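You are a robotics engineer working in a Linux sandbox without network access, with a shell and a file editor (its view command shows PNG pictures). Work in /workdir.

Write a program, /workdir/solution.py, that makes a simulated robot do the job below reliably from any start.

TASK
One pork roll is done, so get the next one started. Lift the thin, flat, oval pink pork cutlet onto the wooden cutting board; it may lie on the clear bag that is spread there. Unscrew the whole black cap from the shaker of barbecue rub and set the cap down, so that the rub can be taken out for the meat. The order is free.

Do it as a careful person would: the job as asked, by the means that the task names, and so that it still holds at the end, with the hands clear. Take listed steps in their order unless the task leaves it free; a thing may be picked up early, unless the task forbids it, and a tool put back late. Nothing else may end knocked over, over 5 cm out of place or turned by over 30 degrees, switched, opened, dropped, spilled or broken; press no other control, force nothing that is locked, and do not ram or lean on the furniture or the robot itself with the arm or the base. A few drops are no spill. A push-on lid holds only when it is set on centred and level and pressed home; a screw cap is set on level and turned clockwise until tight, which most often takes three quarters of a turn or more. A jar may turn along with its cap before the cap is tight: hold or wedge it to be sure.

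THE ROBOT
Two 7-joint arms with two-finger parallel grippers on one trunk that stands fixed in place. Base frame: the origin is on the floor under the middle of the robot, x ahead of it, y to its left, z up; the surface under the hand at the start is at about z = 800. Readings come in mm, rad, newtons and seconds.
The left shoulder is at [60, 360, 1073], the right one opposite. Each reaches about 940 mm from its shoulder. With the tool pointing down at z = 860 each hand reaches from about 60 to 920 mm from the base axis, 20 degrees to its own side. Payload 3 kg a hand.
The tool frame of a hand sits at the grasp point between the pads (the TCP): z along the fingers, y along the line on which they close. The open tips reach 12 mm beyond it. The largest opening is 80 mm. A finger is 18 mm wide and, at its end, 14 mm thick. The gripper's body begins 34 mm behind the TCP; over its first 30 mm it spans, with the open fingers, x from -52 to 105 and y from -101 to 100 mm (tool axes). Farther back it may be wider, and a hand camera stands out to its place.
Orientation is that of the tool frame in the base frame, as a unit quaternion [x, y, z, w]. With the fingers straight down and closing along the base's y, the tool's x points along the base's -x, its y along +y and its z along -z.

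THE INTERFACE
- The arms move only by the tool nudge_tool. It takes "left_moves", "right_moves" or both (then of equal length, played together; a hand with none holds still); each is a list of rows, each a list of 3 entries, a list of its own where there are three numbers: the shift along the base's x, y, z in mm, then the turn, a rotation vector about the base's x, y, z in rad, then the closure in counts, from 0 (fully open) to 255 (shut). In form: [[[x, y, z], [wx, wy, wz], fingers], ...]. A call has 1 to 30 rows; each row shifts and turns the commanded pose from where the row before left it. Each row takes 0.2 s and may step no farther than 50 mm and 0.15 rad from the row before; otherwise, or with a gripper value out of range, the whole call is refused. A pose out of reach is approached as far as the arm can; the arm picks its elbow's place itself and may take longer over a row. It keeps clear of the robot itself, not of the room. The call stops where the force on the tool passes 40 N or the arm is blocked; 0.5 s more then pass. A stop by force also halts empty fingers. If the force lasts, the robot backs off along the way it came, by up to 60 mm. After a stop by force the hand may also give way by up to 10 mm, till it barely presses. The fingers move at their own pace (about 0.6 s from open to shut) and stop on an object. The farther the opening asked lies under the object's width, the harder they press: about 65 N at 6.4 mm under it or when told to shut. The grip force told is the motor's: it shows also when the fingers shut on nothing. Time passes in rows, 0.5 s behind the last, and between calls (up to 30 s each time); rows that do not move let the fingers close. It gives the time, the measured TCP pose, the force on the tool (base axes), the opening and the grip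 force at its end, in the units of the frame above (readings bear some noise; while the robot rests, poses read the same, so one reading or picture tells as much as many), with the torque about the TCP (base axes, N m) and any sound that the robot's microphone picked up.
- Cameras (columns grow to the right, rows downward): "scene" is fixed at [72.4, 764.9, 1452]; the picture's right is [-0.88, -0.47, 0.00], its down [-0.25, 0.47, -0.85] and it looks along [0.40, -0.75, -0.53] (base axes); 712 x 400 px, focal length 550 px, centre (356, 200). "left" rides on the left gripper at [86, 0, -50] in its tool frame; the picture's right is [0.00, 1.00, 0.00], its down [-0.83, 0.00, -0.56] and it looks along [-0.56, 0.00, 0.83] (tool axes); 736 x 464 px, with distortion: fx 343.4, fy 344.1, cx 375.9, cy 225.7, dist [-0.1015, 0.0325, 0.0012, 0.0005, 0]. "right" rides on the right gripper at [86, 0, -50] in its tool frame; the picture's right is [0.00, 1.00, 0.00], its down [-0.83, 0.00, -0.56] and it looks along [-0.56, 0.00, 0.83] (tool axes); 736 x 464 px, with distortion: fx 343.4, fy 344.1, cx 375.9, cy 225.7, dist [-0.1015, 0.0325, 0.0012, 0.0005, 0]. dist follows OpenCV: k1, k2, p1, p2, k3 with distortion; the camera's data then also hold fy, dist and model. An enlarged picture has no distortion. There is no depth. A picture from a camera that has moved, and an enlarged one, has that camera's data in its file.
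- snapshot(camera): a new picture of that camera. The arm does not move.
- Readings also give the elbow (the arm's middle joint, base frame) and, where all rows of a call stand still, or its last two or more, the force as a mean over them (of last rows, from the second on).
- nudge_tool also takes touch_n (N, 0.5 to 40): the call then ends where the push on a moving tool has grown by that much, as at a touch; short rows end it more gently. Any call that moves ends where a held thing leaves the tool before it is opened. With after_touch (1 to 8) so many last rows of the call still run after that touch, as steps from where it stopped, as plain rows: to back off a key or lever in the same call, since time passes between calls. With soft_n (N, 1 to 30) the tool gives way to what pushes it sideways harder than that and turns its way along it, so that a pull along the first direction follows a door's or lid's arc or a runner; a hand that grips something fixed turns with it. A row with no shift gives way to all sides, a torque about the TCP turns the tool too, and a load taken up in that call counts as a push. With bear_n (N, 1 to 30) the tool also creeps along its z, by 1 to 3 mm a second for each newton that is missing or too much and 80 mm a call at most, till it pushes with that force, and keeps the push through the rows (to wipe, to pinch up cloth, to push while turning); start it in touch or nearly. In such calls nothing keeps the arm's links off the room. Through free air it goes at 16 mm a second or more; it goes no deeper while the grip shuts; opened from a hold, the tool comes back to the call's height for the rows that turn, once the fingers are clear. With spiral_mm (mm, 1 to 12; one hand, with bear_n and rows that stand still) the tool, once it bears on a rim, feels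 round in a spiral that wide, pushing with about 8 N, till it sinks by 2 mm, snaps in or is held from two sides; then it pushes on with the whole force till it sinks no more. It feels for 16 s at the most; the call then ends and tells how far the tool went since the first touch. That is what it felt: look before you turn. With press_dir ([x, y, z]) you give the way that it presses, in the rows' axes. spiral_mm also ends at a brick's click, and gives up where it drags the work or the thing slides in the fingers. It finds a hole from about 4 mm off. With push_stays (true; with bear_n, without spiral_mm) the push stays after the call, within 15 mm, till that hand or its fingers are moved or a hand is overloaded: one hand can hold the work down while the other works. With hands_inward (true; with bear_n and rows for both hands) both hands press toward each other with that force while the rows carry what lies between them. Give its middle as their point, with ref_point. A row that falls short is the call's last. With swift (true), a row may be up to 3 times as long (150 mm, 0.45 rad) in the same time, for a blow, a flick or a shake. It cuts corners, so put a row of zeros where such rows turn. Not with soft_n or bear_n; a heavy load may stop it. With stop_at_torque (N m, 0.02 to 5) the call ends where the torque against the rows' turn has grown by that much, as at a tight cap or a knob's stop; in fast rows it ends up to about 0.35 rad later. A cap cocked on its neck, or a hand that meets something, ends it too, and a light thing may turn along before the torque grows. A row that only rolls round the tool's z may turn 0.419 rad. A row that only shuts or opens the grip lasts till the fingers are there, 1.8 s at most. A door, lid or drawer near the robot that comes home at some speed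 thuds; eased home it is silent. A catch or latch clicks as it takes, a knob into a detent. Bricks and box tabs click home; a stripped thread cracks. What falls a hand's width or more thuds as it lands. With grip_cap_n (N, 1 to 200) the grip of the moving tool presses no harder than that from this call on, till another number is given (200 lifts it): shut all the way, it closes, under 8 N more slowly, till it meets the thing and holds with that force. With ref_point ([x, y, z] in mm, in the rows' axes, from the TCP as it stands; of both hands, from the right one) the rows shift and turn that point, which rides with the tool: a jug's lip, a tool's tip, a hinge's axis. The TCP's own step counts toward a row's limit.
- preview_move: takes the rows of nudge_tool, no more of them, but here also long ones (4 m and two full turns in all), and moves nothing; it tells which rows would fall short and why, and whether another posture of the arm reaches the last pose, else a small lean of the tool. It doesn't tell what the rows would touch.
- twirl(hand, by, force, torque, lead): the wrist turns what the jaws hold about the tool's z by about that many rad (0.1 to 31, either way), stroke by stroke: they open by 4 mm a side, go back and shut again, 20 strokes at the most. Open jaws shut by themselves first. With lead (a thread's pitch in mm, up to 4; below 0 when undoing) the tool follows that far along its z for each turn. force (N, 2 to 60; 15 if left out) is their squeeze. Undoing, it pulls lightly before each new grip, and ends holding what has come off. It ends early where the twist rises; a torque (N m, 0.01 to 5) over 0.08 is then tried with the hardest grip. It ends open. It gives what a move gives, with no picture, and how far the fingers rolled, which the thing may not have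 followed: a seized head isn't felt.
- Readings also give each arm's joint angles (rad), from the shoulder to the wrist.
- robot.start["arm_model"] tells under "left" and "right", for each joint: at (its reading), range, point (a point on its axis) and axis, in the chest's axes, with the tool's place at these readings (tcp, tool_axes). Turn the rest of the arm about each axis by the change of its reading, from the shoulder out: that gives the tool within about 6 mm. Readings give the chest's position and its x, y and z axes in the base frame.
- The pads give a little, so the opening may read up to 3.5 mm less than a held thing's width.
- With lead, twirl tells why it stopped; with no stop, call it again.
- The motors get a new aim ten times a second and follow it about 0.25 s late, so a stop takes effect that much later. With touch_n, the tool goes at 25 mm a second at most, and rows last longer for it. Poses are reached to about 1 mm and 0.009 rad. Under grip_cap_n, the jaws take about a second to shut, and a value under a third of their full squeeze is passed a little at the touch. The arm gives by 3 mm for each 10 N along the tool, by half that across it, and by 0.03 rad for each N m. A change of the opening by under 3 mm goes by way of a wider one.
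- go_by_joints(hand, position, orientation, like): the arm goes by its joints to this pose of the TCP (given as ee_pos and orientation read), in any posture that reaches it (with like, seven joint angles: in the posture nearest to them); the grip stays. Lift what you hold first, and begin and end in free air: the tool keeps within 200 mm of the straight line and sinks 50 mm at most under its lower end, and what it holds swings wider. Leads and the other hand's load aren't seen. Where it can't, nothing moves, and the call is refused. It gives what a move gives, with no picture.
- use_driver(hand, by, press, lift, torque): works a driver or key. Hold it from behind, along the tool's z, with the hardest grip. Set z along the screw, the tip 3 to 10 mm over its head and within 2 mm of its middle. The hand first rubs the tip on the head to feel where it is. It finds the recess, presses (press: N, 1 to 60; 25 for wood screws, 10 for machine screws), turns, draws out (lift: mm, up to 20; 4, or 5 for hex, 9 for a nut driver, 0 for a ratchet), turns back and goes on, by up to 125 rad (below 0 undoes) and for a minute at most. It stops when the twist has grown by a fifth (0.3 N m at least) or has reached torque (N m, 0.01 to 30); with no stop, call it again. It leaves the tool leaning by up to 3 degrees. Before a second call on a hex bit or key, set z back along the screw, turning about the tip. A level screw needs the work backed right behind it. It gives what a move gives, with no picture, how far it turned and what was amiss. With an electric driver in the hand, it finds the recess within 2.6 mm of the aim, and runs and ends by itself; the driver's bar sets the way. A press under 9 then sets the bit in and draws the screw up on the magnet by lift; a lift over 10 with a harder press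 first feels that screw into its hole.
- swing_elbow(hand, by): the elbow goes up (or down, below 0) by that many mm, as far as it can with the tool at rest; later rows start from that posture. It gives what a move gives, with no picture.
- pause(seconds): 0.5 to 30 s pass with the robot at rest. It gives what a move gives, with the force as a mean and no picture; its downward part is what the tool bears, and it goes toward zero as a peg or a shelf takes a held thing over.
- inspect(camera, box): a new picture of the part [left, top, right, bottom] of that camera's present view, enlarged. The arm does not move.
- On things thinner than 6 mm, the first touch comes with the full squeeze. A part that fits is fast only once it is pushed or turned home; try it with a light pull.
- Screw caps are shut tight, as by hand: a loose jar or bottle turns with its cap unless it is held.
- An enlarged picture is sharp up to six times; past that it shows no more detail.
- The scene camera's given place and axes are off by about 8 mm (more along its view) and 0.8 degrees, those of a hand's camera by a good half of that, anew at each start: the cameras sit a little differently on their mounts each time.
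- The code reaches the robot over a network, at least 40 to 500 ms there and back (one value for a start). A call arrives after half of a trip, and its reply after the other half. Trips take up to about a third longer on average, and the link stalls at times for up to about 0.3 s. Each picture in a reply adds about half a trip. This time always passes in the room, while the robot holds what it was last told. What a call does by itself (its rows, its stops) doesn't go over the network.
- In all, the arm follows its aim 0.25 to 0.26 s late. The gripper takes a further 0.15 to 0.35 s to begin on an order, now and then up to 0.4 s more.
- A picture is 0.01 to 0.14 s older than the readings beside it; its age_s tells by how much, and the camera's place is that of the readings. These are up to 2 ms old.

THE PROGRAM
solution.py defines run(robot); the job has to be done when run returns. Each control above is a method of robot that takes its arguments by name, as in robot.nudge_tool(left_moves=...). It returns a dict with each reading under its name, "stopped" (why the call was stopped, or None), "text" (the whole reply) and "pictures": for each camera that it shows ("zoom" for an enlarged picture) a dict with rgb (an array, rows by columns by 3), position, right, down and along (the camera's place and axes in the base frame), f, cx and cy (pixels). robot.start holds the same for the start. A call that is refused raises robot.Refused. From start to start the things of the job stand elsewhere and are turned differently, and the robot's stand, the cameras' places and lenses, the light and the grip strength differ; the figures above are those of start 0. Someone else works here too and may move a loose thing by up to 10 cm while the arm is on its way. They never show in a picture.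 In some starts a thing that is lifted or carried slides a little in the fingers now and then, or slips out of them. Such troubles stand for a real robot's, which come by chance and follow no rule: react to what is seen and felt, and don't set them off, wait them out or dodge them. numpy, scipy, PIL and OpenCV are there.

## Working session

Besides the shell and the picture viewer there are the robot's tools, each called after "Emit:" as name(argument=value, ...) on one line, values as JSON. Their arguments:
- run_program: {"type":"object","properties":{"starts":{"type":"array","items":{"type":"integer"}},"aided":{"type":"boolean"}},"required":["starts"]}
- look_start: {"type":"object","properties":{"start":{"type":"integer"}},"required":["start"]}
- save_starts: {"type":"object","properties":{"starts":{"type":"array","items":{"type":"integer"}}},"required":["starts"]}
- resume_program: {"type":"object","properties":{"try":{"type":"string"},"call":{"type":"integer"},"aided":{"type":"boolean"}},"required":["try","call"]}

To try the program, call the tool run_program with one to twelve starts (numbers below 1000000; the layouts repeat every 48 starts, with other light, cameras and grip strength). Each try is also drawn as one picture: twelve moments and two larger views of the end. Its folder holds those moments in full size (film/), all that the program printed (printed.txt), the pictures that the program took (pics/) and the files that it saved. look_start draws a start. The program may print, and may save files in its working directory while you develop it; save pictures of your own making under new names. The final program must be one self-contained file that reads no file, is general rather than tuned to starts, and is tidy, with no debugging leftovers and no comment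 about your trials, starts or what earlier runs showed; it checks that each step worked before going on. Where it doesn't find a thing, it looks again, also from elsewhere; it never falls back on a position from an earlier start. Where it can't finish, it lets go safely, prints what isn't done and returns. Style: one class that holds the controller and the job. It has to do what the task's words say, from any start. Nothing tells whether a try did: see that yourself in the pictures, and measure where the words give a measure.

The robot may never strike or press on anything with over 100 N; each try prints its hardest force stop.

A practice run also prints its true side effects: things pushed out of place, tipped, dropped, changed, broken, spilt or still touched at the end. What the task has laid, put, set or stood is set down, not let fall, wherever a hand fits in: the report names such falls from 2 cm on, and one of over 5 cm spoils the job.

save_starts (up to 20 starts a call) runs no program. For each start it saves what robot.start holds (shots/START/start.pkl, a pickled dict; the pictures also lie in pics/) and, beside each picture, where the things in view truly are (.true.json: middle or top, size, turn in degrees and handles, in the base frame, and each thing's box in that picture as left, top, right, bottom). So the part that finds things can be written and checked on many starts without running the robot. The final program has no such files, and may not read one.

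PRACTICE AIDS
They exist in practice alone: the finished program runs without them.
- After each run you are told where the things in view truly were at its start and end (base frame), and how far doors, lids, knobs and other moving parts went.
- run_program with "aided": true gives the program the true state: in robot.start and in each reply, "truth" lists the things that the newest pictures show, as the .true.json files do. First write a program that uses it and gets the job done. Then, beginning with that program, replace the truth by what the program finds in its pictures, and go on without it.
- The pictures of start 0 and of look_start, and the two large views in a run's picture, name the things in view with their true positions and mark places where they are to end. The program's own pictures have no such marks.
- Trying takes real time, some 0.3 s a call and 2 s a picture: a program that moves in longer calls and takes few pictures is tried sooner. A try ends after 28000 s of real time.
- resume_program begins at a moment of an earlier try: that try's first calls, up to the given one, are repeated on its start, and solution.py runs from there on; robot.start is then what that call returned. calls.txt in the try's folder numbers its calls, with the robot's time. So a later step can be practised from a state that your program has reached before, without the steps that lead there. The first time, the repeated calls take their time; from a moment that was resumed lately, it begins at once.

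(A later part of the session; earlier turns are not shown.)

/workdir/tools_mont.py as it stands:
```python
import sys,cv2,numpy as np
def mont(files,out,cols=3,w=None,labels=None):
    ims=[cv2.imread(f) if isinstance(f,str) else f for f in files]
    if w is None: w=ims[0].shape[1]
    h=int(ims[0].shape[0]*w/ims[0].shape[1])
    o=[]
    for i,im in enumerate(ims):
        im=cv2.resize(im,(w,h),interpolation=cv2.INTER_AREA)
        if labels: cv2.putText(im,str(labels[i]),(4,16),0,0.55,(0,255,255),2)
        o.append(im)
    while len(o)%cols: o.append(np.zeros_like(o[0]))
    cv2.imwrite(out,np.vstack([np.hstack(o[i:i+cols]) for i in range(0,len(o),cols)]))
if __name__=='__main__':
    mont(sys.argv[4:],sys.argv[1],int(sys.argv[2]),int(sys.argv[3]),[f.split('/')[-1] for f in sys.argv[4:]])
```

View /workdir/v/a.png

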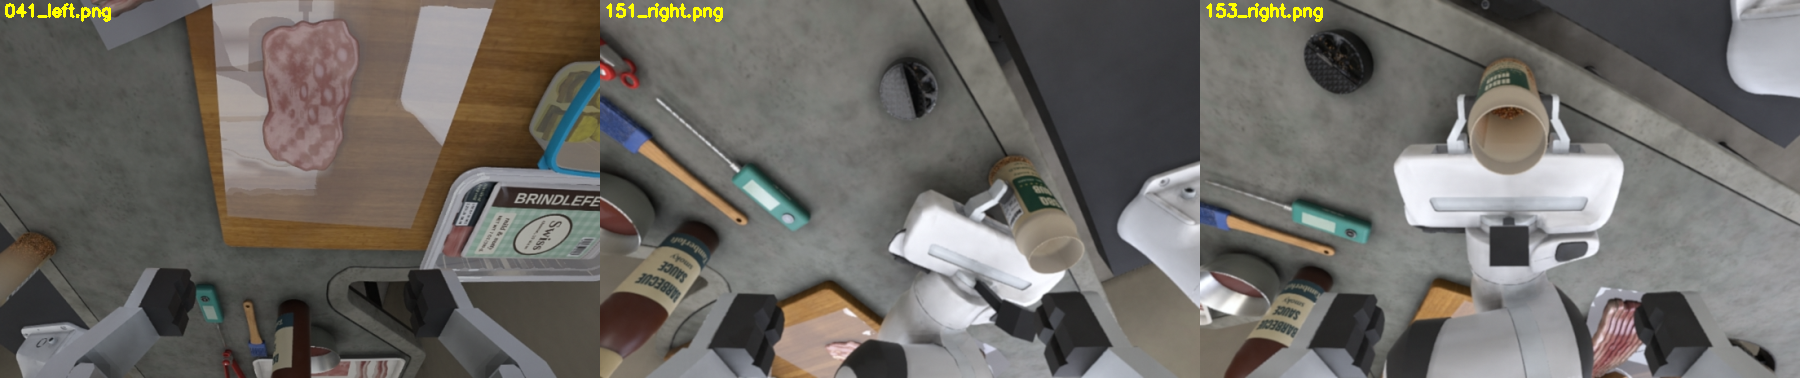

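View /workdir/runs/027_start42/film.png

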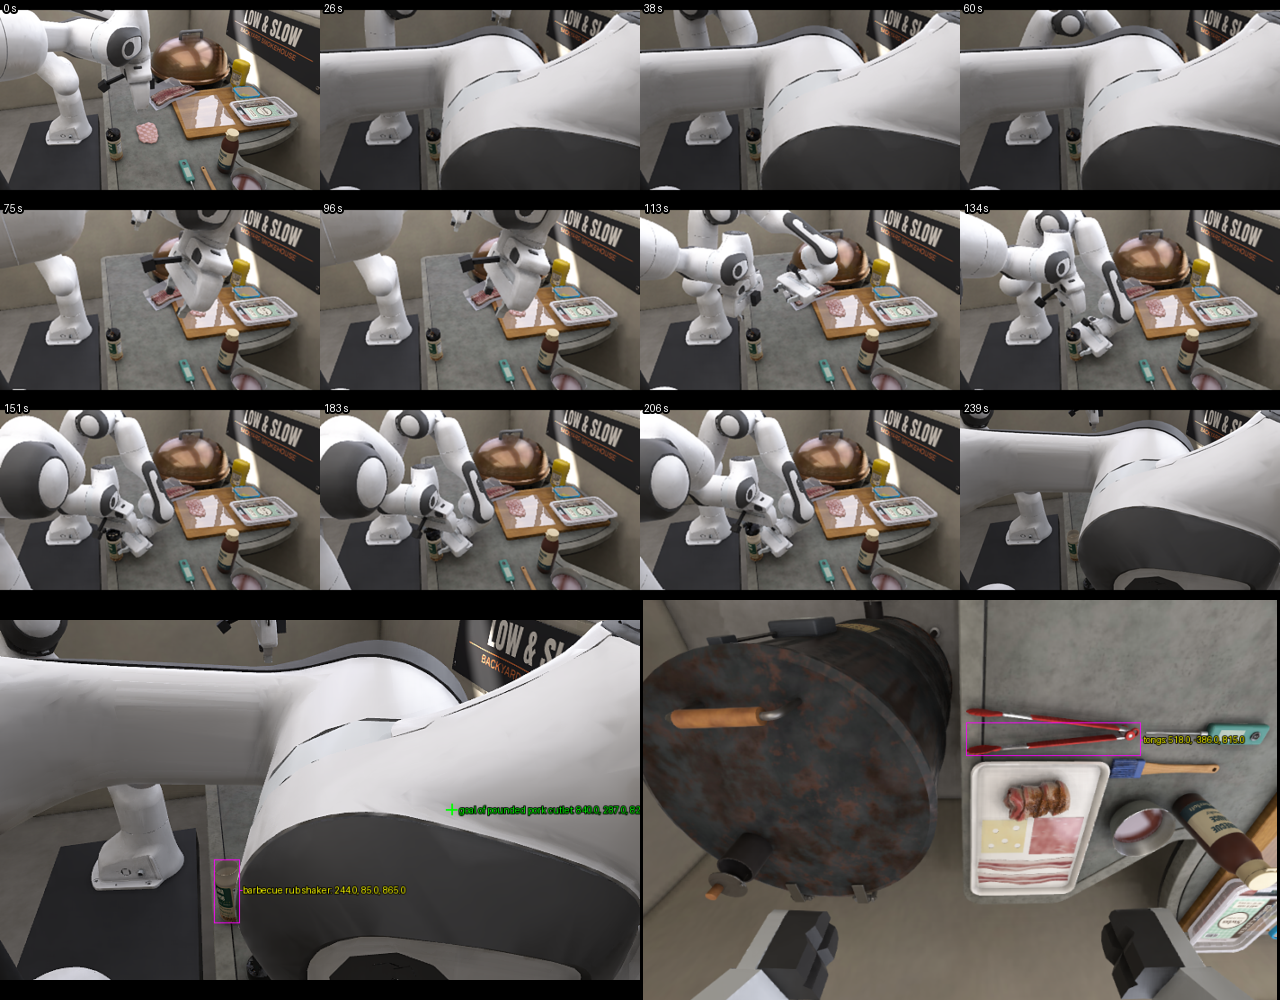

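Emit:
run_program(starts=[44,45,46,47,5025,5031,5033,7237,9012,20034,31009,77049])

```text
start 44: the program ran to its end; ended at 219 s after 131 calls; force stops 0; side effects: none; picture: runs/028_start44/film.png
truly, at the start (base frame, mm): pounded pork cutlet middle [399.0, 204.0, 804.0]; cutting board top [840.0, 287.0, 820.0], turned -90.0 degrees; barbecue rub shaker middle [390.0, -51.0, 865.0], turned -134.0 degrees; sauce flip lid middle [659.0, -80.0, 991.0], turned to -0.0 degrees (shut 0.0, open 150.0); shaker flap middle [384.0, -54.0, 947.0], turned to 62.0 degrees (shut 0.0, open 130.0); black sifter cap middle [390.0, -51.0, 925.0], turned -134.0 degrees; barbecue sauce bottle middle [660.0, -80.0, 893.0], turned -90.0 degrees; pastry brush middle [575.0, -160.0, 806.0], turned -90.0 degrees; probe thermometer middle [505.0, -115.0, 808.0], turned -90.0 degrees; button middle [505.0, -30.0, 817.0], slid to -0.0 (shut 0.0, open 2.0); steel sauce bowl middle [690.0, -185.0, 826.0], turned -90.0 degrees; tongs middle [518.0, -386.0, 815.0], turned -90.0 degrees; bacon-wrapped pork roll middle [630.0, -392.0, 826.0]; ham slice middle [737.0, -337.0, 803.0]; slab of sliced bacon middle [604.0, 474.0, 826.0]; white prep tray middle [735.0, -390.0, 808.0], turned -90.0 degrees
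truly, at the end (base frame, mm): pounded pork cutlet middle [681.0, 323.0, 824.0]; cutting board top [840.0, 287.0, 820.0], turned -90.0 degrees; barbecue rub shaker middle [388.0, -50.0, 865.0], turned -134.0 degrees; tongs middle [518.0, -386.0, 815.0], turned -90.0 degrees; slab of sliced bacon middle [604.0, 474.0, 826.0]; bacon wrapper middle [596.0, 498.0, 818.0]
truly, parts that move: sauce flip lid turns from 0 (shut) to 150 (open) degrees: -0 at the start, -0 to -0 on the way, -0 at the end; shaker flap turns from 0 (shut) to 130 (open) degrees: 62 at the start, 61.9 to 62 on the way, 61.9 at the end; button slides from 0 (shut) to 2 (open) mm: -0 at the start, -0 to -0 on the way, -0 at the end; mustard flip lid turns from 0 (shut) to 150 (open) degrees: -0 at the start, -0 to -0 on the way, -0 at the end
Done: laying the cutlet on the board.
Done: taking the cap off.

start 45: the program ran to its end; ended at 225 s after 124 calls; force stops 0; side effects: none; picture: runs/028_start45/film.png
truly, at the start (base frame, mm): pounded pork cutlet middle [499.0, 254.0, 804.0]; cutting board top [940.0, 337.0, 820.0], turned -90.0 degrees; barbecue rub shaker middle [355.0, 271.0, 865.0], turned -6.0 degrees; shaker flap middle [361.0, 268.0, 947.0], turned to 62.0 degrees (shut 0.0, open 130.0); black sifter cap middle [355.0, 271.0, 925.0], turned -6.0 degrees; button middle [605.0, 20.0, 817.0], slid to -0.0 (shut 0.0, open 2.0); probe thermometer middle [605.0, -65.0, 808.0], turned -90.0 degrees; bacon wrapper middle [696.0, 548.0, 818.0]; slab of sliced bacon middle [704.0, 524.0, 826.0]
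truly, at the end (base frame, mm): pounded pork cutlet middle [759.0, 365.0, 824.0]; cutting board top [940.0, 337.0, 820.0], turned -90.0 degrees; barbecue rub shaker middle [355.0, 269.0, 865.0], turned -3.0 degrees; shaker flap middle [403.0, 446.0, 834.0], turned to 61.8 degrees (shut 0.0, open 130.0); black sifter cap middle [404.0, 453.0, 811.0], turned -82.0 degrees
truly, parts that move: shaker flap turns from 0 (shut) to 130 (open) degrees: 62 at the start, 61.8 to 62 on the way, 61.8 at the end; button slides from 0 (shut) to 2 (open) mm: -0 at the start, -0 to -0 on the way, -0 at the end; sauce flip lid turns from 0 (shut) to 150 (open) degrees: -0 at the start, -0 to -0 on the way, -0 at the end
Done: laying the cutlet on the board.
Done: taking the cap off.

start 46: the program ran to its end; ended at 214 s after 130 calls; force stops 0; side effects: none; picture: runs/028_start46/film.png
truly, at the start (base frame, mm): pounded pork cutlet middle [399.0, 304.0, 804.0]; cutting board top [840.0, 387.0, 820.0], turned -90.0 degrees; barbecue rub shaker middle [281.0, 5.0, 865.0], turned -79.0 degrees; sauce flip lid middle [659.0, 20.0, 991.0], turned to -0.0 degrees (shut 0.0, open 150.0); barbecue sauce bottle middle [660.0, 20.0, 893.0], turned -90.0 degrees; button middle [505.0, 70.0, 817.0], slid to -0.0 (shut 0.0, open 2.0); probe thermometer middle [505.0, -15.0, 808.0], turned -90.0 degrees; pastry brush middle [575.0, -60.0, 806.0], turned -90.0 degrees; steel sauce bowl middle [690.0, -85.0, 826.0], turned -90.0 degrees; shaker flap middle [280.0, -2.0, 947.0], turned to 62.0 degrees (shut 0.0, open 130.0); slab of sliced bacon middle [604.0, 574.0, 826.0]; black sifter cap middle [281.0, 5.0, 925.0], turned -79.0 degrees; bacon wrapper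 middle [596.0, 598.0, 818.0]; clear zip bag middle [717.0, 387.0, 820.0]; tongs middle [518.0, -286.0, 815.0], turned -90.0 degrees; bacon-wrapped pork roll middle [630.0, -292.0, 826.0]
truly, at the end (base frame, mm): pounded pork cutlet middle [676.0, 362.0, 824.0]; cutting board top [840.0, 387.0, 820.0], turned -90.0 degrees; barbecue rub shaker middle [281.0, 6.0, 865.0], turned -78.0 degrees; smoker lid middle [599.0, -711.0, 872.0], turned to -0.0 degrees (shut 0.0, open 102.0); slab of sliced bacon middle [604.0, 574.0, 826.0]
truly, parts that move: sauce flip lid turns from 0 (shut) to 150 (open) degrees: -0 at the start, -0 to -0 on the way, -0 at the end; button slides from 0 (shut) to 2 (open) mm: -0 at the start, -0 to -0 on the way, -0 at the end; shaker flap turns from 0 (shut) to 130 (open) degrees: 62 at the start, 61.9 to 62 on the way, 61.9 at the end; smoker lid turns from 0 (shut) to 102 (open) degrees: -0 at the start, -0 to -0 on the way, -0 at the end
Done: laying the cutlet on the board.
Done: taking the cap off.

start 47: the program ran to its end; ended at 241 s after 132 calls; force stops 0; side effects: none; picture: runs/028_start47/film.png
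truly, at the start (base frame, mm): pounded pork cutlet middle [449.0, 254.0, 804.0]; cutting board top [890.0, 337.0, 820.0], turned -90.0 degrees; barbecue rub shaker middle [464.0, 110.0, 865.0], turned -86.0 degrees; sauce flip lid middle [709.0, -30.0, 991.0], turned to -0.0 degrees (shut 0.0, open 150.0); shaker flap middle [462.0, 103.0, 947.0], turned to 62.0 degrees (shut 0.0, open 130.0); black sifter cap middle [464.0, 110.0, 925.0], turned -86.0 degrees; barbecue sauce bottle middle [710.0, -30.0, 893.0], turned -90.0 degrees; button middle [555.0, 20.0, 817.0], slid to -0.0 (shut 0.0, open 2.0); probe thermometer middle [555.0, -65.0, 808.0], turned -90.0 degrees; pastry brush middle [625.0, -110.0, 806.0], turned -90.0 degrees; steel sauce bowl middle [740.0, -135.0, 826.0], turned -90.0 degrees; slab of sliced bacon middle [654.0, 524.0, 826.0]; bacon wrapper middle [646.0, 548.0, 818.0]; clear zip bag middle [767.0, 337.0, 820.0]; tongs middle [568.0, -336.0, 815.0], turned -90.0 degrees
truly, at the end (base frame, mm): pounded pork cutlet middle [743.0, 361.0, 824.0]; cutting board top [890.0, 337.0, 820.0], turned -90.0 degrees; barbecue rub shaker middle [463.0, 112.0, 865.0], turned -85.0 degrees
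truly, parts that move: sauce flip lid turns from 0 (shut) to 150 (open) degrees: -0 at the start, -0 to -0 on the way, -0 at the end; shaker flap turns from 0 (shut) to 130 (open) degrees: 62 at the start, 61.8 to 62 on the way, 61.8 at the end; button slides from 0 (shut) to 2 (open) mm: -0 at the start, -0 to -0 on the way, -0 at the end
Done: laying the cutlet on the board.
Done: taking the cap off.

start 5025: the program ran to its end; ended at 283 s after 127 calls; force stops 0; side effects: none; picture: runs/028_start5025/film.png
truly, at the start (base frame, mm): pounded pork cutlet middle [499.0, 304.0, 804.0]; cutting board top [940.0, 387.0, 820.0], turned -90.0 degrees; barbecue rub shaker middle [379.0, 310.0, 865.0], turned 62.0 degrees; shaker flap middle [384.0, 315.0, 947.0], turned to 62.0 degrees (shut 0.0, open 130.0); black sifter cap middle [379.0, 310.0, 925.0], turned 62.0 degrees; sauce flip lid middle [759.0, 20.0, 991.0], turned to -0.0 degrees (shut 0.0, open 150.0); button middle [605.0, 70.0, 817.0], slid to -0.0 (shut 0.0, open 2.0); probe thermometer middle [605.0, -15.0, 808.0], turned -90.0 degrees; barbecue sauce bottle middle [760.0, 20.0, 893.0], turned -90.0 degrees; pastry brush middle [675.0, -60.0, 806.0], turned -90.0 degrees; bacon wrapper middle [696.0, 598.0, 818.0]; slab of sliced bacon middle [704.0, 574.0, 826.0]
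truly, at the end (base frame, mm): pounded pork cutlet middle [773.0, 349.0, 824.0]; cutting board top [940.0, 387.0, 820.0], turned -90.0 degrees; barbecue rub shaker middle [380.0, 310.0, 865.0], turned 65.0 degrees; shaker flap middle [425.0, 458.0, 834.0], turned to 61.8 degrees (shut 0.0, open 130.0); black sifter cap middle [422.0, 464.0, 811.0], turned -45.0 degrees
truly, parts that move: shaker flap turns from 0 (shut) to 130 (open) degrees: 62 at the start, 61.8 to 62 on the way, 61.8 at the end; sauce flip lid turns from 0 (shut) to 150 (open) degrees: -0 at the start, -0 to -0 on the way, -0 at the end; button slides from 0 (shut) to 2 (open) mm: -0 at the start, -0 to -0 on the way, -0 at the end
Done: laying the cutlet on the board.
Done: taking the cap off.

start 5031: the program ran to its end; ended at 222 s after 125 calls; force stops 0; side effects: none; picture: runs/028_start5031/film.png
truly, at the start (base frame, mm): pounded pork cutlet middle [449.0, -246.0, 804.0]; cutting board top [890.0, -163.0, 820.0], turned -90.0 degrees; barbecue rub shaker middle [423.0, -470.0, 865.0], turned 1.0 degrees; shaker flap middle [429.0, -472.0, 947.0], turned to 62.0 degrees (shut 0.0, open 130.0); black sifter cap middle [423.0, -470.0, 925.0], turned 1.0 degrees; button middle [555.0, -480.0, 817.0], slid to -0.0 (shut 0.0, open 2.0); sauce flip lid middle [709.0, -530.0, 991.0], turned to -0.0 degrees (shut 0.0, open 150.0); probe thermometer middle [555.0, -565.0, 808.0], turned -90.0 degrees; barbecue sauce bottle middle [710.0, -530.0, 893.0], turned -90.0 degrees; slab of sliced bacon middle [654.0, 24.0, 826.0]; bacon wrapper middle [646.0, 48.0, 818.0]; pastry brush middle [625.0, -610.0, 806.0], turned -90.0 degrees; clear zip bag middle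 [766.0, -163.0, 820.0]; steel sauce bowl middle [740.0, -635.0, 826.0], turned -90.0 degrees
truly, at the end (base frame, mm): pounded pork cutlet middle [725.0, -239.0, 824.0]; cutting board top [890.0, -163.0, 820.0], turned -90.0 degrees; barbecue rub shaker middle [423.0, -469.0, 865.0], turned 2.0 degrees; sauce flip lid middle [709.0, -530.0, 991.0], turned to -0.0 degrees (shut 0.0, open 150.0); shaker flap middle [484.0, -690.0, 834.0], turned to 61.9 degrees (shut 0.0, open 130.0); button middle [555.0, -480.0, 817.0], slid to -0.0 (shut 0.0, open 2.0); probe thermometer middle [555.0, -565.0, 808.0], turned -90.0 degrees; black sifter cap middle [481.0, -684.0, 811.0], turned -45.0 degrees; barbecue sauce bottle middle [710.0, -530.0, 893.0], turned -90.0 degrees
truly, parts that move: shaker flap turns from 0 (shut) to 130 (open) degrees: 62 at the start, 61.9 to 62 on the way, 61.9 at the end; button slides from 0 (shut) to 2 (open) mm: -0 at the start, -0 to -0 on the way, -0 at the end; sauce flip lid turns from 0 (shut) to 150 (open) degrees: -0 at the start, -0 to -0 on the way, -0 at the end; kettle lid vent turns from 0 (shut) to 45 (open) degrees: 45 at the start, 45 to 45 on the way, 45 at the end
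Done: laying the cutlet on the board.
Done: taking the cap off.

start 5033: the program ran to its end; ended at 238 s after 127 calls; force stops 0; side effects: none; picture: runs/028_start5033/film.png
truly, at the start (base frame, mm): pounded pork cutlet middle [399.0, 404.0, 804.0]; cutting board top [840.0, 487.0, 820.0], turned -90.0 degrees; barbecue rub shaker middle [407.0, 285.0, 865.0], turned 124.0 degrees; shaker flap middle [405.0, 291.0, 947.0], turned to 62.0 degrees (shut 0.0, open 130.0); black sifter cap middle [407.0, 285.0, 925.0], turned 124.0 degrees; sauce flip lid middle [659.0, 120.0, 991.0], turned to -0.0 degrees (shut 0.0, open 150.0); probe thermometer middle [505.0, 85.0, 808.0], turned -90.0 degrees; button middle [505.0, 170.0, 817.0], slid to -0.0 (shut 0.0, open 2.0); slab of sliced bacon middle [604.0, 674.0, 826.0]; bacon wrapper middle [596.0, 698.0, 818.0]; clear zip bag middle [716.0, 487.0, 820.0]; barbecue sauce bottle middle [660.0, 120.0, 893.0], turned -90.0 degrees; pastry brush middle [575.0, 40.0, 806.0], turned -90.0 degrees
truly, at the end (base frame, mm): pounded pork cutlet middle [673.0, 408.0, 824.0]; cutting board top [840.0, 487.0, 820.0], turned -90.0 degrees; barbecue rub shaker middle [407.0, 285.0, 865.0], turned 124.0 degrees; shaker flap middle [409.0, 450.0, 834.0], turned to 61.8 degrees (shut 0.0, open 130.0); smoker lid middle [599.0, -611.0, 872.0], turned to -0.0 degrees (shut 0.0, open 102.0); black sifter cap middle [406.0, 444.0, 811.0], turned 78.0 degrees
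truly, parts that move: shaker flap turns from 0 (shut) to 130 (open) degrees: 62 at the start, 61.8 to 62 on the way, 61.8 at the end; sauce flip lid turns from 0 (shut) to 150 (open) degrees: -0 at the start, -0 to -0 on the way, -0 at the end; button slides from 0 (shut) to 2 (open) mm: -0 at the start, -0 to -0 on the way, -0 at the end; smoker lid turns from 0 (shut) to 102 (open) degrees: -0 at the start, -0 to -0 on the way, -0 at the end
Done: laying the cutlet on the board.
Done: taking the cap off.

start 7237: the program ran to its end; ended at 232 s after 124 calls; force stops 0; side effects: none; picture: runs/028_start7237/film.png
truly, at the start (base frame, mm): pounded pork cutlet middle [399.0, 104.0, 804.0]; cutting board top [840.0, 187.0, 820.0], turned -90.0 degrees; barbecue rub shaker middle [424.0, -23.0, 865.0], turned 147.0 degrees; sauce flip lid middle [659.0, -180.0, 991.0], turned to -0.0 degrees (shut 0.0, open 150.0); shaker flap middle [420.0, -18.0, 947.0], turned to 62.0 degrees (shut 0.0, open 130.0); black sifter cap middle [424.0, -23.0, 925.0], turned 147.0 degrees; barbecue sauce bottle middle [660.0, -180.0, 893.0], turned -90.0 degrees; button middle [505.0, -130.0, 817.0], slid to -0.0 (shut 0.0, open 2.0); probe thermometer middle [505.0, -215.0, 808.0], turned -90.0 degrees; slab of sliced bacon middle [604.0, 374.0, 826.0]; bacon wrapper middle [596.0, 398.0, 818.0]; clear zip bag middle [717.0, 187.0, 820.0]; pastry brush middle [575.0, -260.0, 806.0], turned -90.0 degrees; steel sauce bowl middle [690.0, -285.0, 826.0], turned -90.0 degrees; bamboo cutting board middle [840.0, 187.0, 810.0], turned -92.0 degrees; yellow mustard bottle middle [987.0, 324.0, 919.0], turned 110.0 degrees
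truly, at the end (base frame, mm): pounded pork cutlet middle [678.0, 225.0, 824.0]; cutting board top [840.0, 187.0, 820.0], turned -90.0 degrees; barbecue rub shaker middle [425.0, -23.0, 865.0], turned 148.0 degrees; tongs middle [518.0, -486.0, 815.0], turned -90.0 degrees
truly, parts that move: sauce flip lid turns from 0 (shut) to 150 (open) degrees: -0 at the start, -0 to -0 on the way, -0 at the end; shaker flap turns from 0 (shut) to 130 (open) degrees: 62 at the start, 61.8 to 62 on the way, 61.8 at the end; button slides from 0 (shut) to 2 (open) mm: -0 at the start, -0 to -0 on the way, -0 at the end; mustard flip lid turns from 0 (shut) to 150 (open) degrees: -0 at the start, -0 to -0 on the way, -0 at the end
Done: laying the cutlet on the board.
Done: taking the cap off.

start 9012: the program ran to its end; ended at 245 s after 124 calls; force stops 0; side effects: none; picture: runs/028_start9012/film.png
truly, at the start (base frame, mm): pounded pork cutlet middle [449.0, 454.0, 804.0]; cutting board top [890.0, 537.0, 820.0], turned -90.0 degrees; barbecue rub shaker middle [372.0, 66.0, 865.0], turned -106.0 degrees; sauce flip lid middle [709.0, 170.0, 991.0], turned to -0.0 degrees (shut 0.0, open 150.0); shaker flap middle [368.0, 60.0, 947.0], turned to 62.0 degrees (shut 0.0, open 130.0); black sifter cap middle [372.0, 66.0, 925.0], turned -106.0 degrees; barbecue sauce bottle middle [710.0, 170.0, 893.0], turned -90.0 degrees; pastry brush middle [625.0, 90.0, 806.0], turned -90.0 degrees; probe thermometer middle [555.0, 135.0, 808.0], turned -90.0 degrees; button middle [555.0, 220.0, 817.0], slid to -0.0 (shut 0.0, open 2.0); steel sauce bowl middle [740.0, 65.0, 826.0], turned -90.0 degrees; tongs middle [568.0, -136.0, 815.0],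 turned -90.0 degrees; bacon-wrapped pork roll middle [680.0, -142.0, 826.0]; ham slice middle [787.0, -87.0, 803.0]
truly, at the end (base frame, mm): pounded pork cutlet middle [732.0, 459.0, 824.0]; cutting board top [890.0, 537.0, 820.0], turned -90.0 degrees; barbecue rub shaker middle [371.0, 66.0, 865.0], turned -106.0 degrees; smoker lid middle [649.0, -561.0, 872.0], turned to -0.0 degrees (shut 0.0, open 102.0)
truly, parts that move: sauce flip lid turns from 0 (shut) to 150 (open) degrees: -0 at the start, -0 to -0 on the way, -0 at the end; shaker flap turns from 0 (shut) to 130 (open) degrees: 62 at the start, 61.8 to 62 on the way, 61.8 at the end; button slides from 0 (shut) to 2 (open) mm: -0 at the start, -0 to -0 on the way, -0 at the end; smoker lid turns from 0 (shut) to 102 (open) degrees: -0 at the start, -0 to -0 on the way, -0 at the end
Done: laying the cutlet on the board.
Done: taking the cap off.

start 20034: the program ran to its end; ended at 234 s after 128 calls; force stops 0; side effects: none; picture: runs/028_start20034/film.png
truly, at the start (base frame, mm): pounded pork cutlet middle [499.0, 204.0, 804.0]; cutting board top [940.0, 287.0, 820.0], turned -90.0 degrees; barbecue rub shaker middle [397.0, 73.0, 865.0], turned -45.0 degrees; shaker flap middle [400.0, 67.0, 947.0], turned to 62.0 degrees (shut 0.0, open 130.0); sauce flip lid middle [759.0, -80.0, 991.0], turned to -0.0 degrees (shut 0.0, open 150.0); black sifter cap middle [397.0, 73.0, 925.0], turned -45.0 degrees; button middle [605.0, -30.0, 817.0], slid to -0.0 (shut 0.0, open 2.0); probe thermometer middle [605.0, -115.0, 808.0], turned -90.0 degrees; barbecue sauce bottle middle [760.0, -80.0, 893.0], turned -90.0 degrees; pastry brush middle [675.0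, -160.0, 806.0], turned -90.0 degrees; slab of sliced bacon middle [704.0, 474.0, 826.0]; steel sauce bowl middle [790.0, -185.0, 826.0], turned -90.0 degrees; bacon wrapper middle [696.0, 498.0, 818.0]; tongs middle [618.0, -386.0, 815.0], turned -90.0 degrees
truly, at the end (base frame, mm): pounded pork cutlet middle [777.0, 296.0, 824.0]; cutting board top [940.0, 287.0, 820.0], turned -90.0 degrees; barbecue rub shaker middle [397.0, 73.0, 865.0], turned -46.0 degrees
truly, parts that move: shaker flap turns from 0 (shut) to 130 (open) degrees: 62 at the start, 61.8 to 62 on the way, 61.8 at the end; sauce flip lid turns from 0 (shut) to 150 (open) degrees: -0 at the start, -0 to -0 on the way, -0 at the end; button slides from 0 (shut) to 2 (open) mm: -0 at the start, -0 to -0 on the way, -0 at the end
Done: laying the cutlet on the board.
Done: taking the cap off.

start 31009: the program ran to its end; ended at 260 s after 147 calls; force stops 0; side effects: none; picture: runs/028_start31009/film.png
truly, at the start (base frame, mm): pounded pork cutlet middle [399.0, 404.0, 804.0]; cutting board top [840.0, 487.0, 820.0], turned -90.0 degrees; barbecue rub shaker middle [220.0, 170.0, 865.0], turned -90.0 degrees; shaker flap middle [218.0, 164.0, 947.0], turned to 62.0 degrees (shut 0.0, open 130.0); black sifter cap middle [220.0, 170.0, 925.0], turned -90.0 degrees; sauce flip lid middle [659.0, 120.0, 991.0], turned to -0.0 degrees (shut 0.0, open 150.0); button middle [505.0, 170.0, 817.0], slid to -0.0 (shut 0.0, open 2.0); probe thermometer middle [505.0, 85.0, 808.0], turned -90.0 degrees; pastry brush middle [575.0, 40.0, 806.0], turned -90.0 degrees; barbecue sauce bottle middle [660.0, 120.0, 893.0], turned -90.0 degrees; tongs middle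 [518.0, -186.0, 815.0], turned -90.0 degrees
truly, at the end (base frame, mm): pounded pork cutlet middle [681.0, 411.0, 824.0]; cutting board top [840.0, 487.0, 820.0], turned -90.0 degrees; barbecue rub shaker middle [219.0, 170.0, 865.0], turned -90.0 degrees; smoker lid middle [599.0, -611.0, 872.0], turned to -0.0 degrees (shut 0.0, open 102.0)
truly, parts that move: shaker flap turns from 0 (shut) to 130 (open) degrees: 62 at the start, 61.9 to 62 on the way, 61.9 at the end; sauce flip lid turns from 0 (shut) to 150 (open) degrees: -0 at the start, -0 to -0 on the way, -0 at the end; button slides from 0 (shut) to 2 (open) mm: -0 at the start, -0 to -0 on the way, -0 at the end; smoker lid turns from 0 (shut) to 102 (open) degrees: -0 at the start, -0 to -0 on the way, -0 at the end
Done: laying the cutlet on the board.
Done: taking the cap off.

start 77049: the program ran to its end; ended at 223 s after 125 calls; force stops 0; side effects: none; picture: runs/028_start77049/film.png
truly, at the start (base frame, mm): pounded pork cutlet middle [399.0, -96.0, 804.0]; cutting board top [840.0, -13.0, 820.0], turned -90.0 degrees; barbecue rub shaker middle [261.0, -89.0, 865.0], turned 38.0 degrees; sauce flip lid middle [659.0, -380.0, 991.0], turned to -0.0 degrees (shut 0.0, open 150.0); slab of sliced bacon middle [604.0, 174.0, 826.0]; bacon wrapper middle [596.0, 198.0, 818.0]; barbecue sauce bottle middle [660.0, -380.0, 893.0], turned -90.0 degrees; button middle [505.0, -330.0, 817.0], slid to -0.0 (shut 0.0, open 2.0); probe thermometer middle [505.0, -415.0, 808.0], turned -90.0 degrees; shaker flap middle [267.0, -87.0, 947.0], turned to 62.0 degrees (shut 0.0, open 130.0); clear zip bag middle [716.0, -13.0, 820.0]; black sifter cap middle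 [261.0, -89.0, 925.0], turned 38.0 degrees; pastry brush middle [575.0, -460.0, 806.0], turned -90.0 degrees; steel sauce bowl middle [690.0, -485.0, 826.0], turned -90.0 degrees; bamboo cutting board middle [840.0, -13.0, 810.0], turned -92.0 degrees
truly, at the end (base frame, mm): pounded pork cutlet middle [668.0, 21.0, 824.0]; cutting board top [840.0, -13.0, 820.0], turned -90.0 degrees; barbecue rub shaker middle [260.0, -93.0, 865.0], turned 47.0 degrees; sauce flip lid middle [659.0, -380.0, 991.0], turned to -0.0 degrees (shut 0.0, open 150.0); barbecue sauce bottle middle [660.0, -380.0, 893.0], turned -90.0 degrees
truly, parts that move: sauce flip lid turns from 0 (shut) to 150 (open) degrees: -0 at the start, -0 to -0 on the way, -0 at the end; button slides from 0 (shut) to 2 (open) mm: -0 at the start, -0 to -0 on the way, -0 at the end; shaker flap turns from 0 (shut) to 130 (open) degrees: 62 at the start, 61.9 to 62 on the way, 61.9 at the end; kettle lid vent turns from 0 (shut) to 45 (open) degrees: 45 at the start, 45 to 45 on the way, 45 at the end; mustard flip lid turns from 0 (shut) to 150 (open) degrees: -0 at the start, -0 to -0 on the way, -0 at the end
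Done: laying the cutlet on the board.
Done: taking the cap off.
```

```bash
cd /workdir; python3 tools_mont.py v/a.png 4 480 $(for n in 44 45 46 47 5025 5031 5033 7237 9012 20034 31009 77049; do ls runs/028_start$n/film/11_*.png; done); for d in runs/027_* runs/028_*; do echo -n "${d#runs/}: "; awk '{c=substr($4,1,1); if($4=="snapshot")c="S"; if($4=="nudge_tool")c="."; printf "%s", c}' $d/calls.txt; echo; done
```

```text
027_start32: ..SS..SS..SS..S.S.S.....p.....S..SS...SS..SS...SS..SS.g.S.S.S.S.S.S.S.S.............................................S.S......g
027_start33: ...SS..SS...SS..S.S.S.....p.....S...SS...SS...SS..SS..SS.g.S.S.S.S.S.S.S.S.............................................S.S.......g
027_start34: ..SS..SS..SS..S.S.S.....p.....S..SS..SS..SS...SS..SS.g.S.S.S.S.S.S.S.S.............................................S.S......g
027_start35: ..SS..SS..SS..S.S.S.....p.....S...SS..SS..SS..SS..SS.g.S.S.S.S.S.S.S.S.............................................S..S......g
027_start36: ..SS...SS..SS..S.S.S.....p.....S..SS..SS..SS..SS..SS.g.S..S.S.S.S.S.S.S.............................................S.S......g
027_start37: ..SS..SS..SS...S.S.S.....p.....S...SS..SS...SS..SS..SS.g..S.S.S.S.S.S.S.S.............................................S.S......g
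027_start38: ..SS..SS..SS..S.S.S.....p......S..SS..SS..SS..SS..SS.g.S.S.S.S.S.S.S.S............................................S.S......g
027_start39: ..SS..SS..SS..S.S.S.....p.....S..SS..SS..SS..SS..SS.g.S.S.S.S.S.S.S.S............................................S.S......g
027_start40: ..SS...SS...SS..S.S.S.....p.....S...SS...SS....SS...SS..SS.g.S.S.S.S.S.S.S.S............................................S.S.......g
027_start41: ..SS...SS...SS...S.S.S.....p......S...SS..SS..SS..SS..SS.g.S.S.S.S.S.S.S.S.............................................S.S......g
027_start42: ...SS..SS...SS..S.S.S.....p.....S...SS...SS...SS...SS....SS.g..S.S.S.S.S.S.S.S..............................................S.S......g
027_start43: ..SS..SS..SS..S.S.S.....p.....S..SS..SS...SS..SS..SS.g.S.S.S.S.S.S.S.S.............................................S.S......g
028_start20034: ..SS..SS...SS..S.S.S.....p.....S...SS...SS..SS..SS...SS.g.S.S.S.S.S.S.S.S.............................................S.S......g
028_start31009: ..SS..SS..SS..S.S.S.....p.....S..SS..SS..SS..SS..SS.g.S.S.S.S....g..SS..SS.g.S.S.S.S.S.S.S.S.............................................S.S......g
028_start44: ..SS...SS...SS..S.S.S.....p.....S...SS..SS...SS...SS...SS.g.S..S.S.S.S.S.S.S............................................S..S......g
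028_start45: ..SS..SS..SS..S.S.S.....p.....S..SS..SS..SS..SS..SS.g.S.S.S.S.S.S.S.S.............................................S.S......g
028_start46: ..SS...SS...SS..S.S.S.....p......S..SS..SS..SS...SS...SS.g..S..S.S.S.S.S.S.S............................................S.S......g
028_start47: ..SS...SS..SS...S.S.S.....p.....S..SS...SS..SS....SS...SS.g.S.S.S.S.S.S.S.S..............................................S.S.......g
028_start5025: ..SS..SS..SS..S.S.S.....p.....S..SS..SS..SS...SS...SS.g.S.S.S.S.S.S.S.S..............................................S.S......g
028_start5031: ..SS...SS..SS..S.S.S.....p.....S..SS..SS..SS..SS...SS.g.S.S.S.S.S.S.S.S............................................S.S......g
028_start5033: ..SS...SS..SS..S.S.S.....p.....S..SS..SS...SS..SS...SS.g.S.S.S.S.S.S.S.S.............................................S.S......g
028_start7237: ..SS..SS..SS..S.S.S.....p.....S..SS..SS..SS...SS..SS.g.S.S.S.S.S.S.S.S............................................S.S......g
028_start77049: ..SS...SS..SS..S.S.S.....p......S..SS..SS..SS...SS..SS.g.S.S.S.S.S.S.S.S...........................................S.S......g
028_start9012: ..SS..SS..SS..S.S.S.....p.....S..SS..SS..SS..SS..SS.g.S.S.S.S.S.S.S.S.............................................S.S......g
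```

View /workdir/v/a.png

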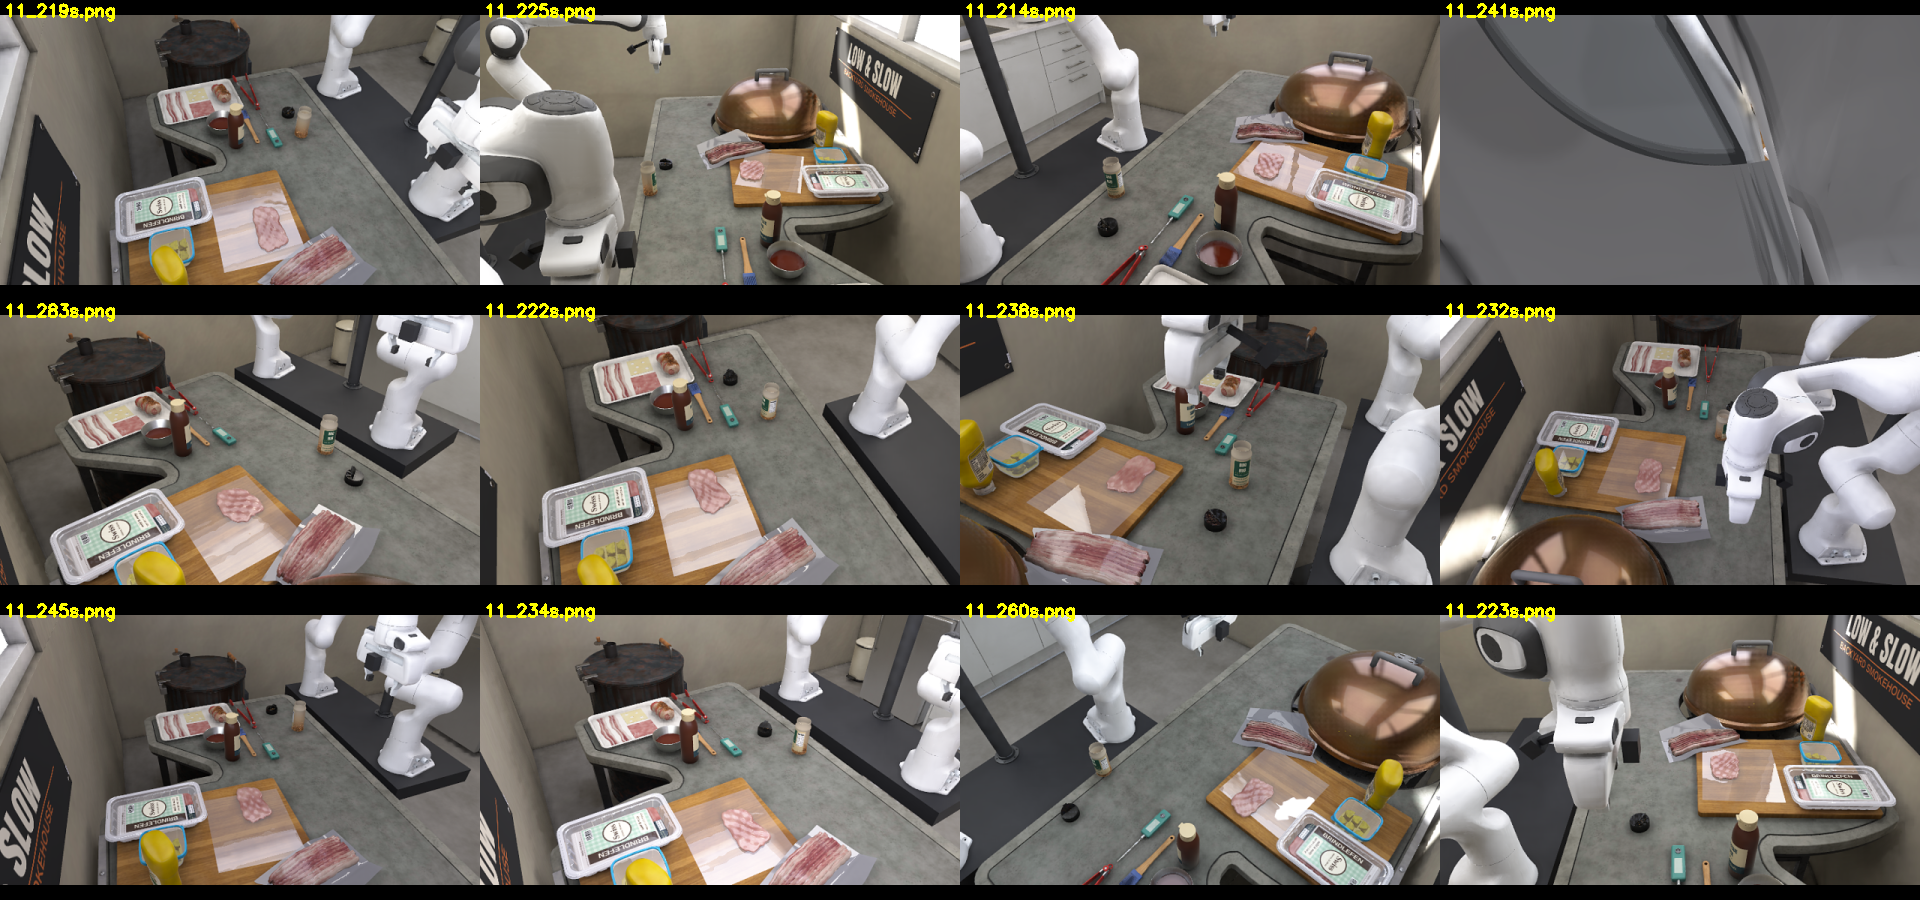

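```bash
cd /workdir && cmp solution.py src/job.py && echo same; ls runs | grep 028; for s in 47 7237 77049 31009; do echo == $s; ls runs/028_start$s/pics/*.png | wc -l; ls runs/028_start$s/pics/*.png | tail -4; cat runs/028_start$s/printed.txt; done; cat tools_mont.py
```

```text
same
028_start20034
028_start31009
028_start44
028_start45
028_start46
028_start47
028_start5025
028_start5031
028_start5033
028_start7237
028_start77049
028_start9012
== 47
33
runs/028_start47/pics/091_right.png
runs/028_start47/pics/094_right.png
runs/028_start47/pics/149_right.png
runs/028_start47/pics/151_right.png
Done: laying the cutlet on the board.
Done: taking the cap off.
== 7237
33
runs/028_start7237/pics/085_right.png
runs/028_start7237/pics/088_right.png
runs/028_start7237/pics/141_right.png
runs/028_start7237/pics/144_right.png
Done: laying the cutlet on the board.
Done: taking the cap off.
== 77049
33
runs/028_start77049/pics/087_right.png
runs/028_start77049/pics/090_right.png
runs/028_start77049/pics/141_right.png
runs/028_start77049/pics/143_right.png
Done: laying the cutlet on the board.
Done: taking the cap off.
== 31009
41
runs/028_start31009/pics/111_right.png
runs/028_start31009/pics/114_right.png
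runs/028_start31009/pics/166_right.png
runs/028_start31009/pics/169_right.png
Done: laying the cutlet on the board.
Done: taking the cap off.
import sys,cv2,numpy as np
def mont(files,out,cols=3,w=None,labels=None):
    ims=[cv2.imread(f) if isinstance(f,str) else f for f in files]
    if w is None: w=ims[0].shape[1]
    h=int(ims[0].shape[0]*w/ims[0].shape[1])
    o=[]
    for i,im in enumerate(ims):
        im=cv2.resize(im,(w,h),interpolation=cv2.INTER_AREA)
        if labels: cv2.putText(im,str(labels[i]),(4,16),0,0.55,(0,255,255),2)
        o.append(im)
    while len(o)%cols: o.append(np.zeros_like(o[0]))
    cv2.imwrite(out,np.vstack([np.hstack(o[i:i+cols]) for i in range(0,len(o),cols)]))
if __name__=='__main__':
    mont(sys.argv[4:],sys.argv[1],int(sys.argv[2]),int(sys.argv[3]),[f.split('/')[-1] for f in sys.argv[4:]])
```

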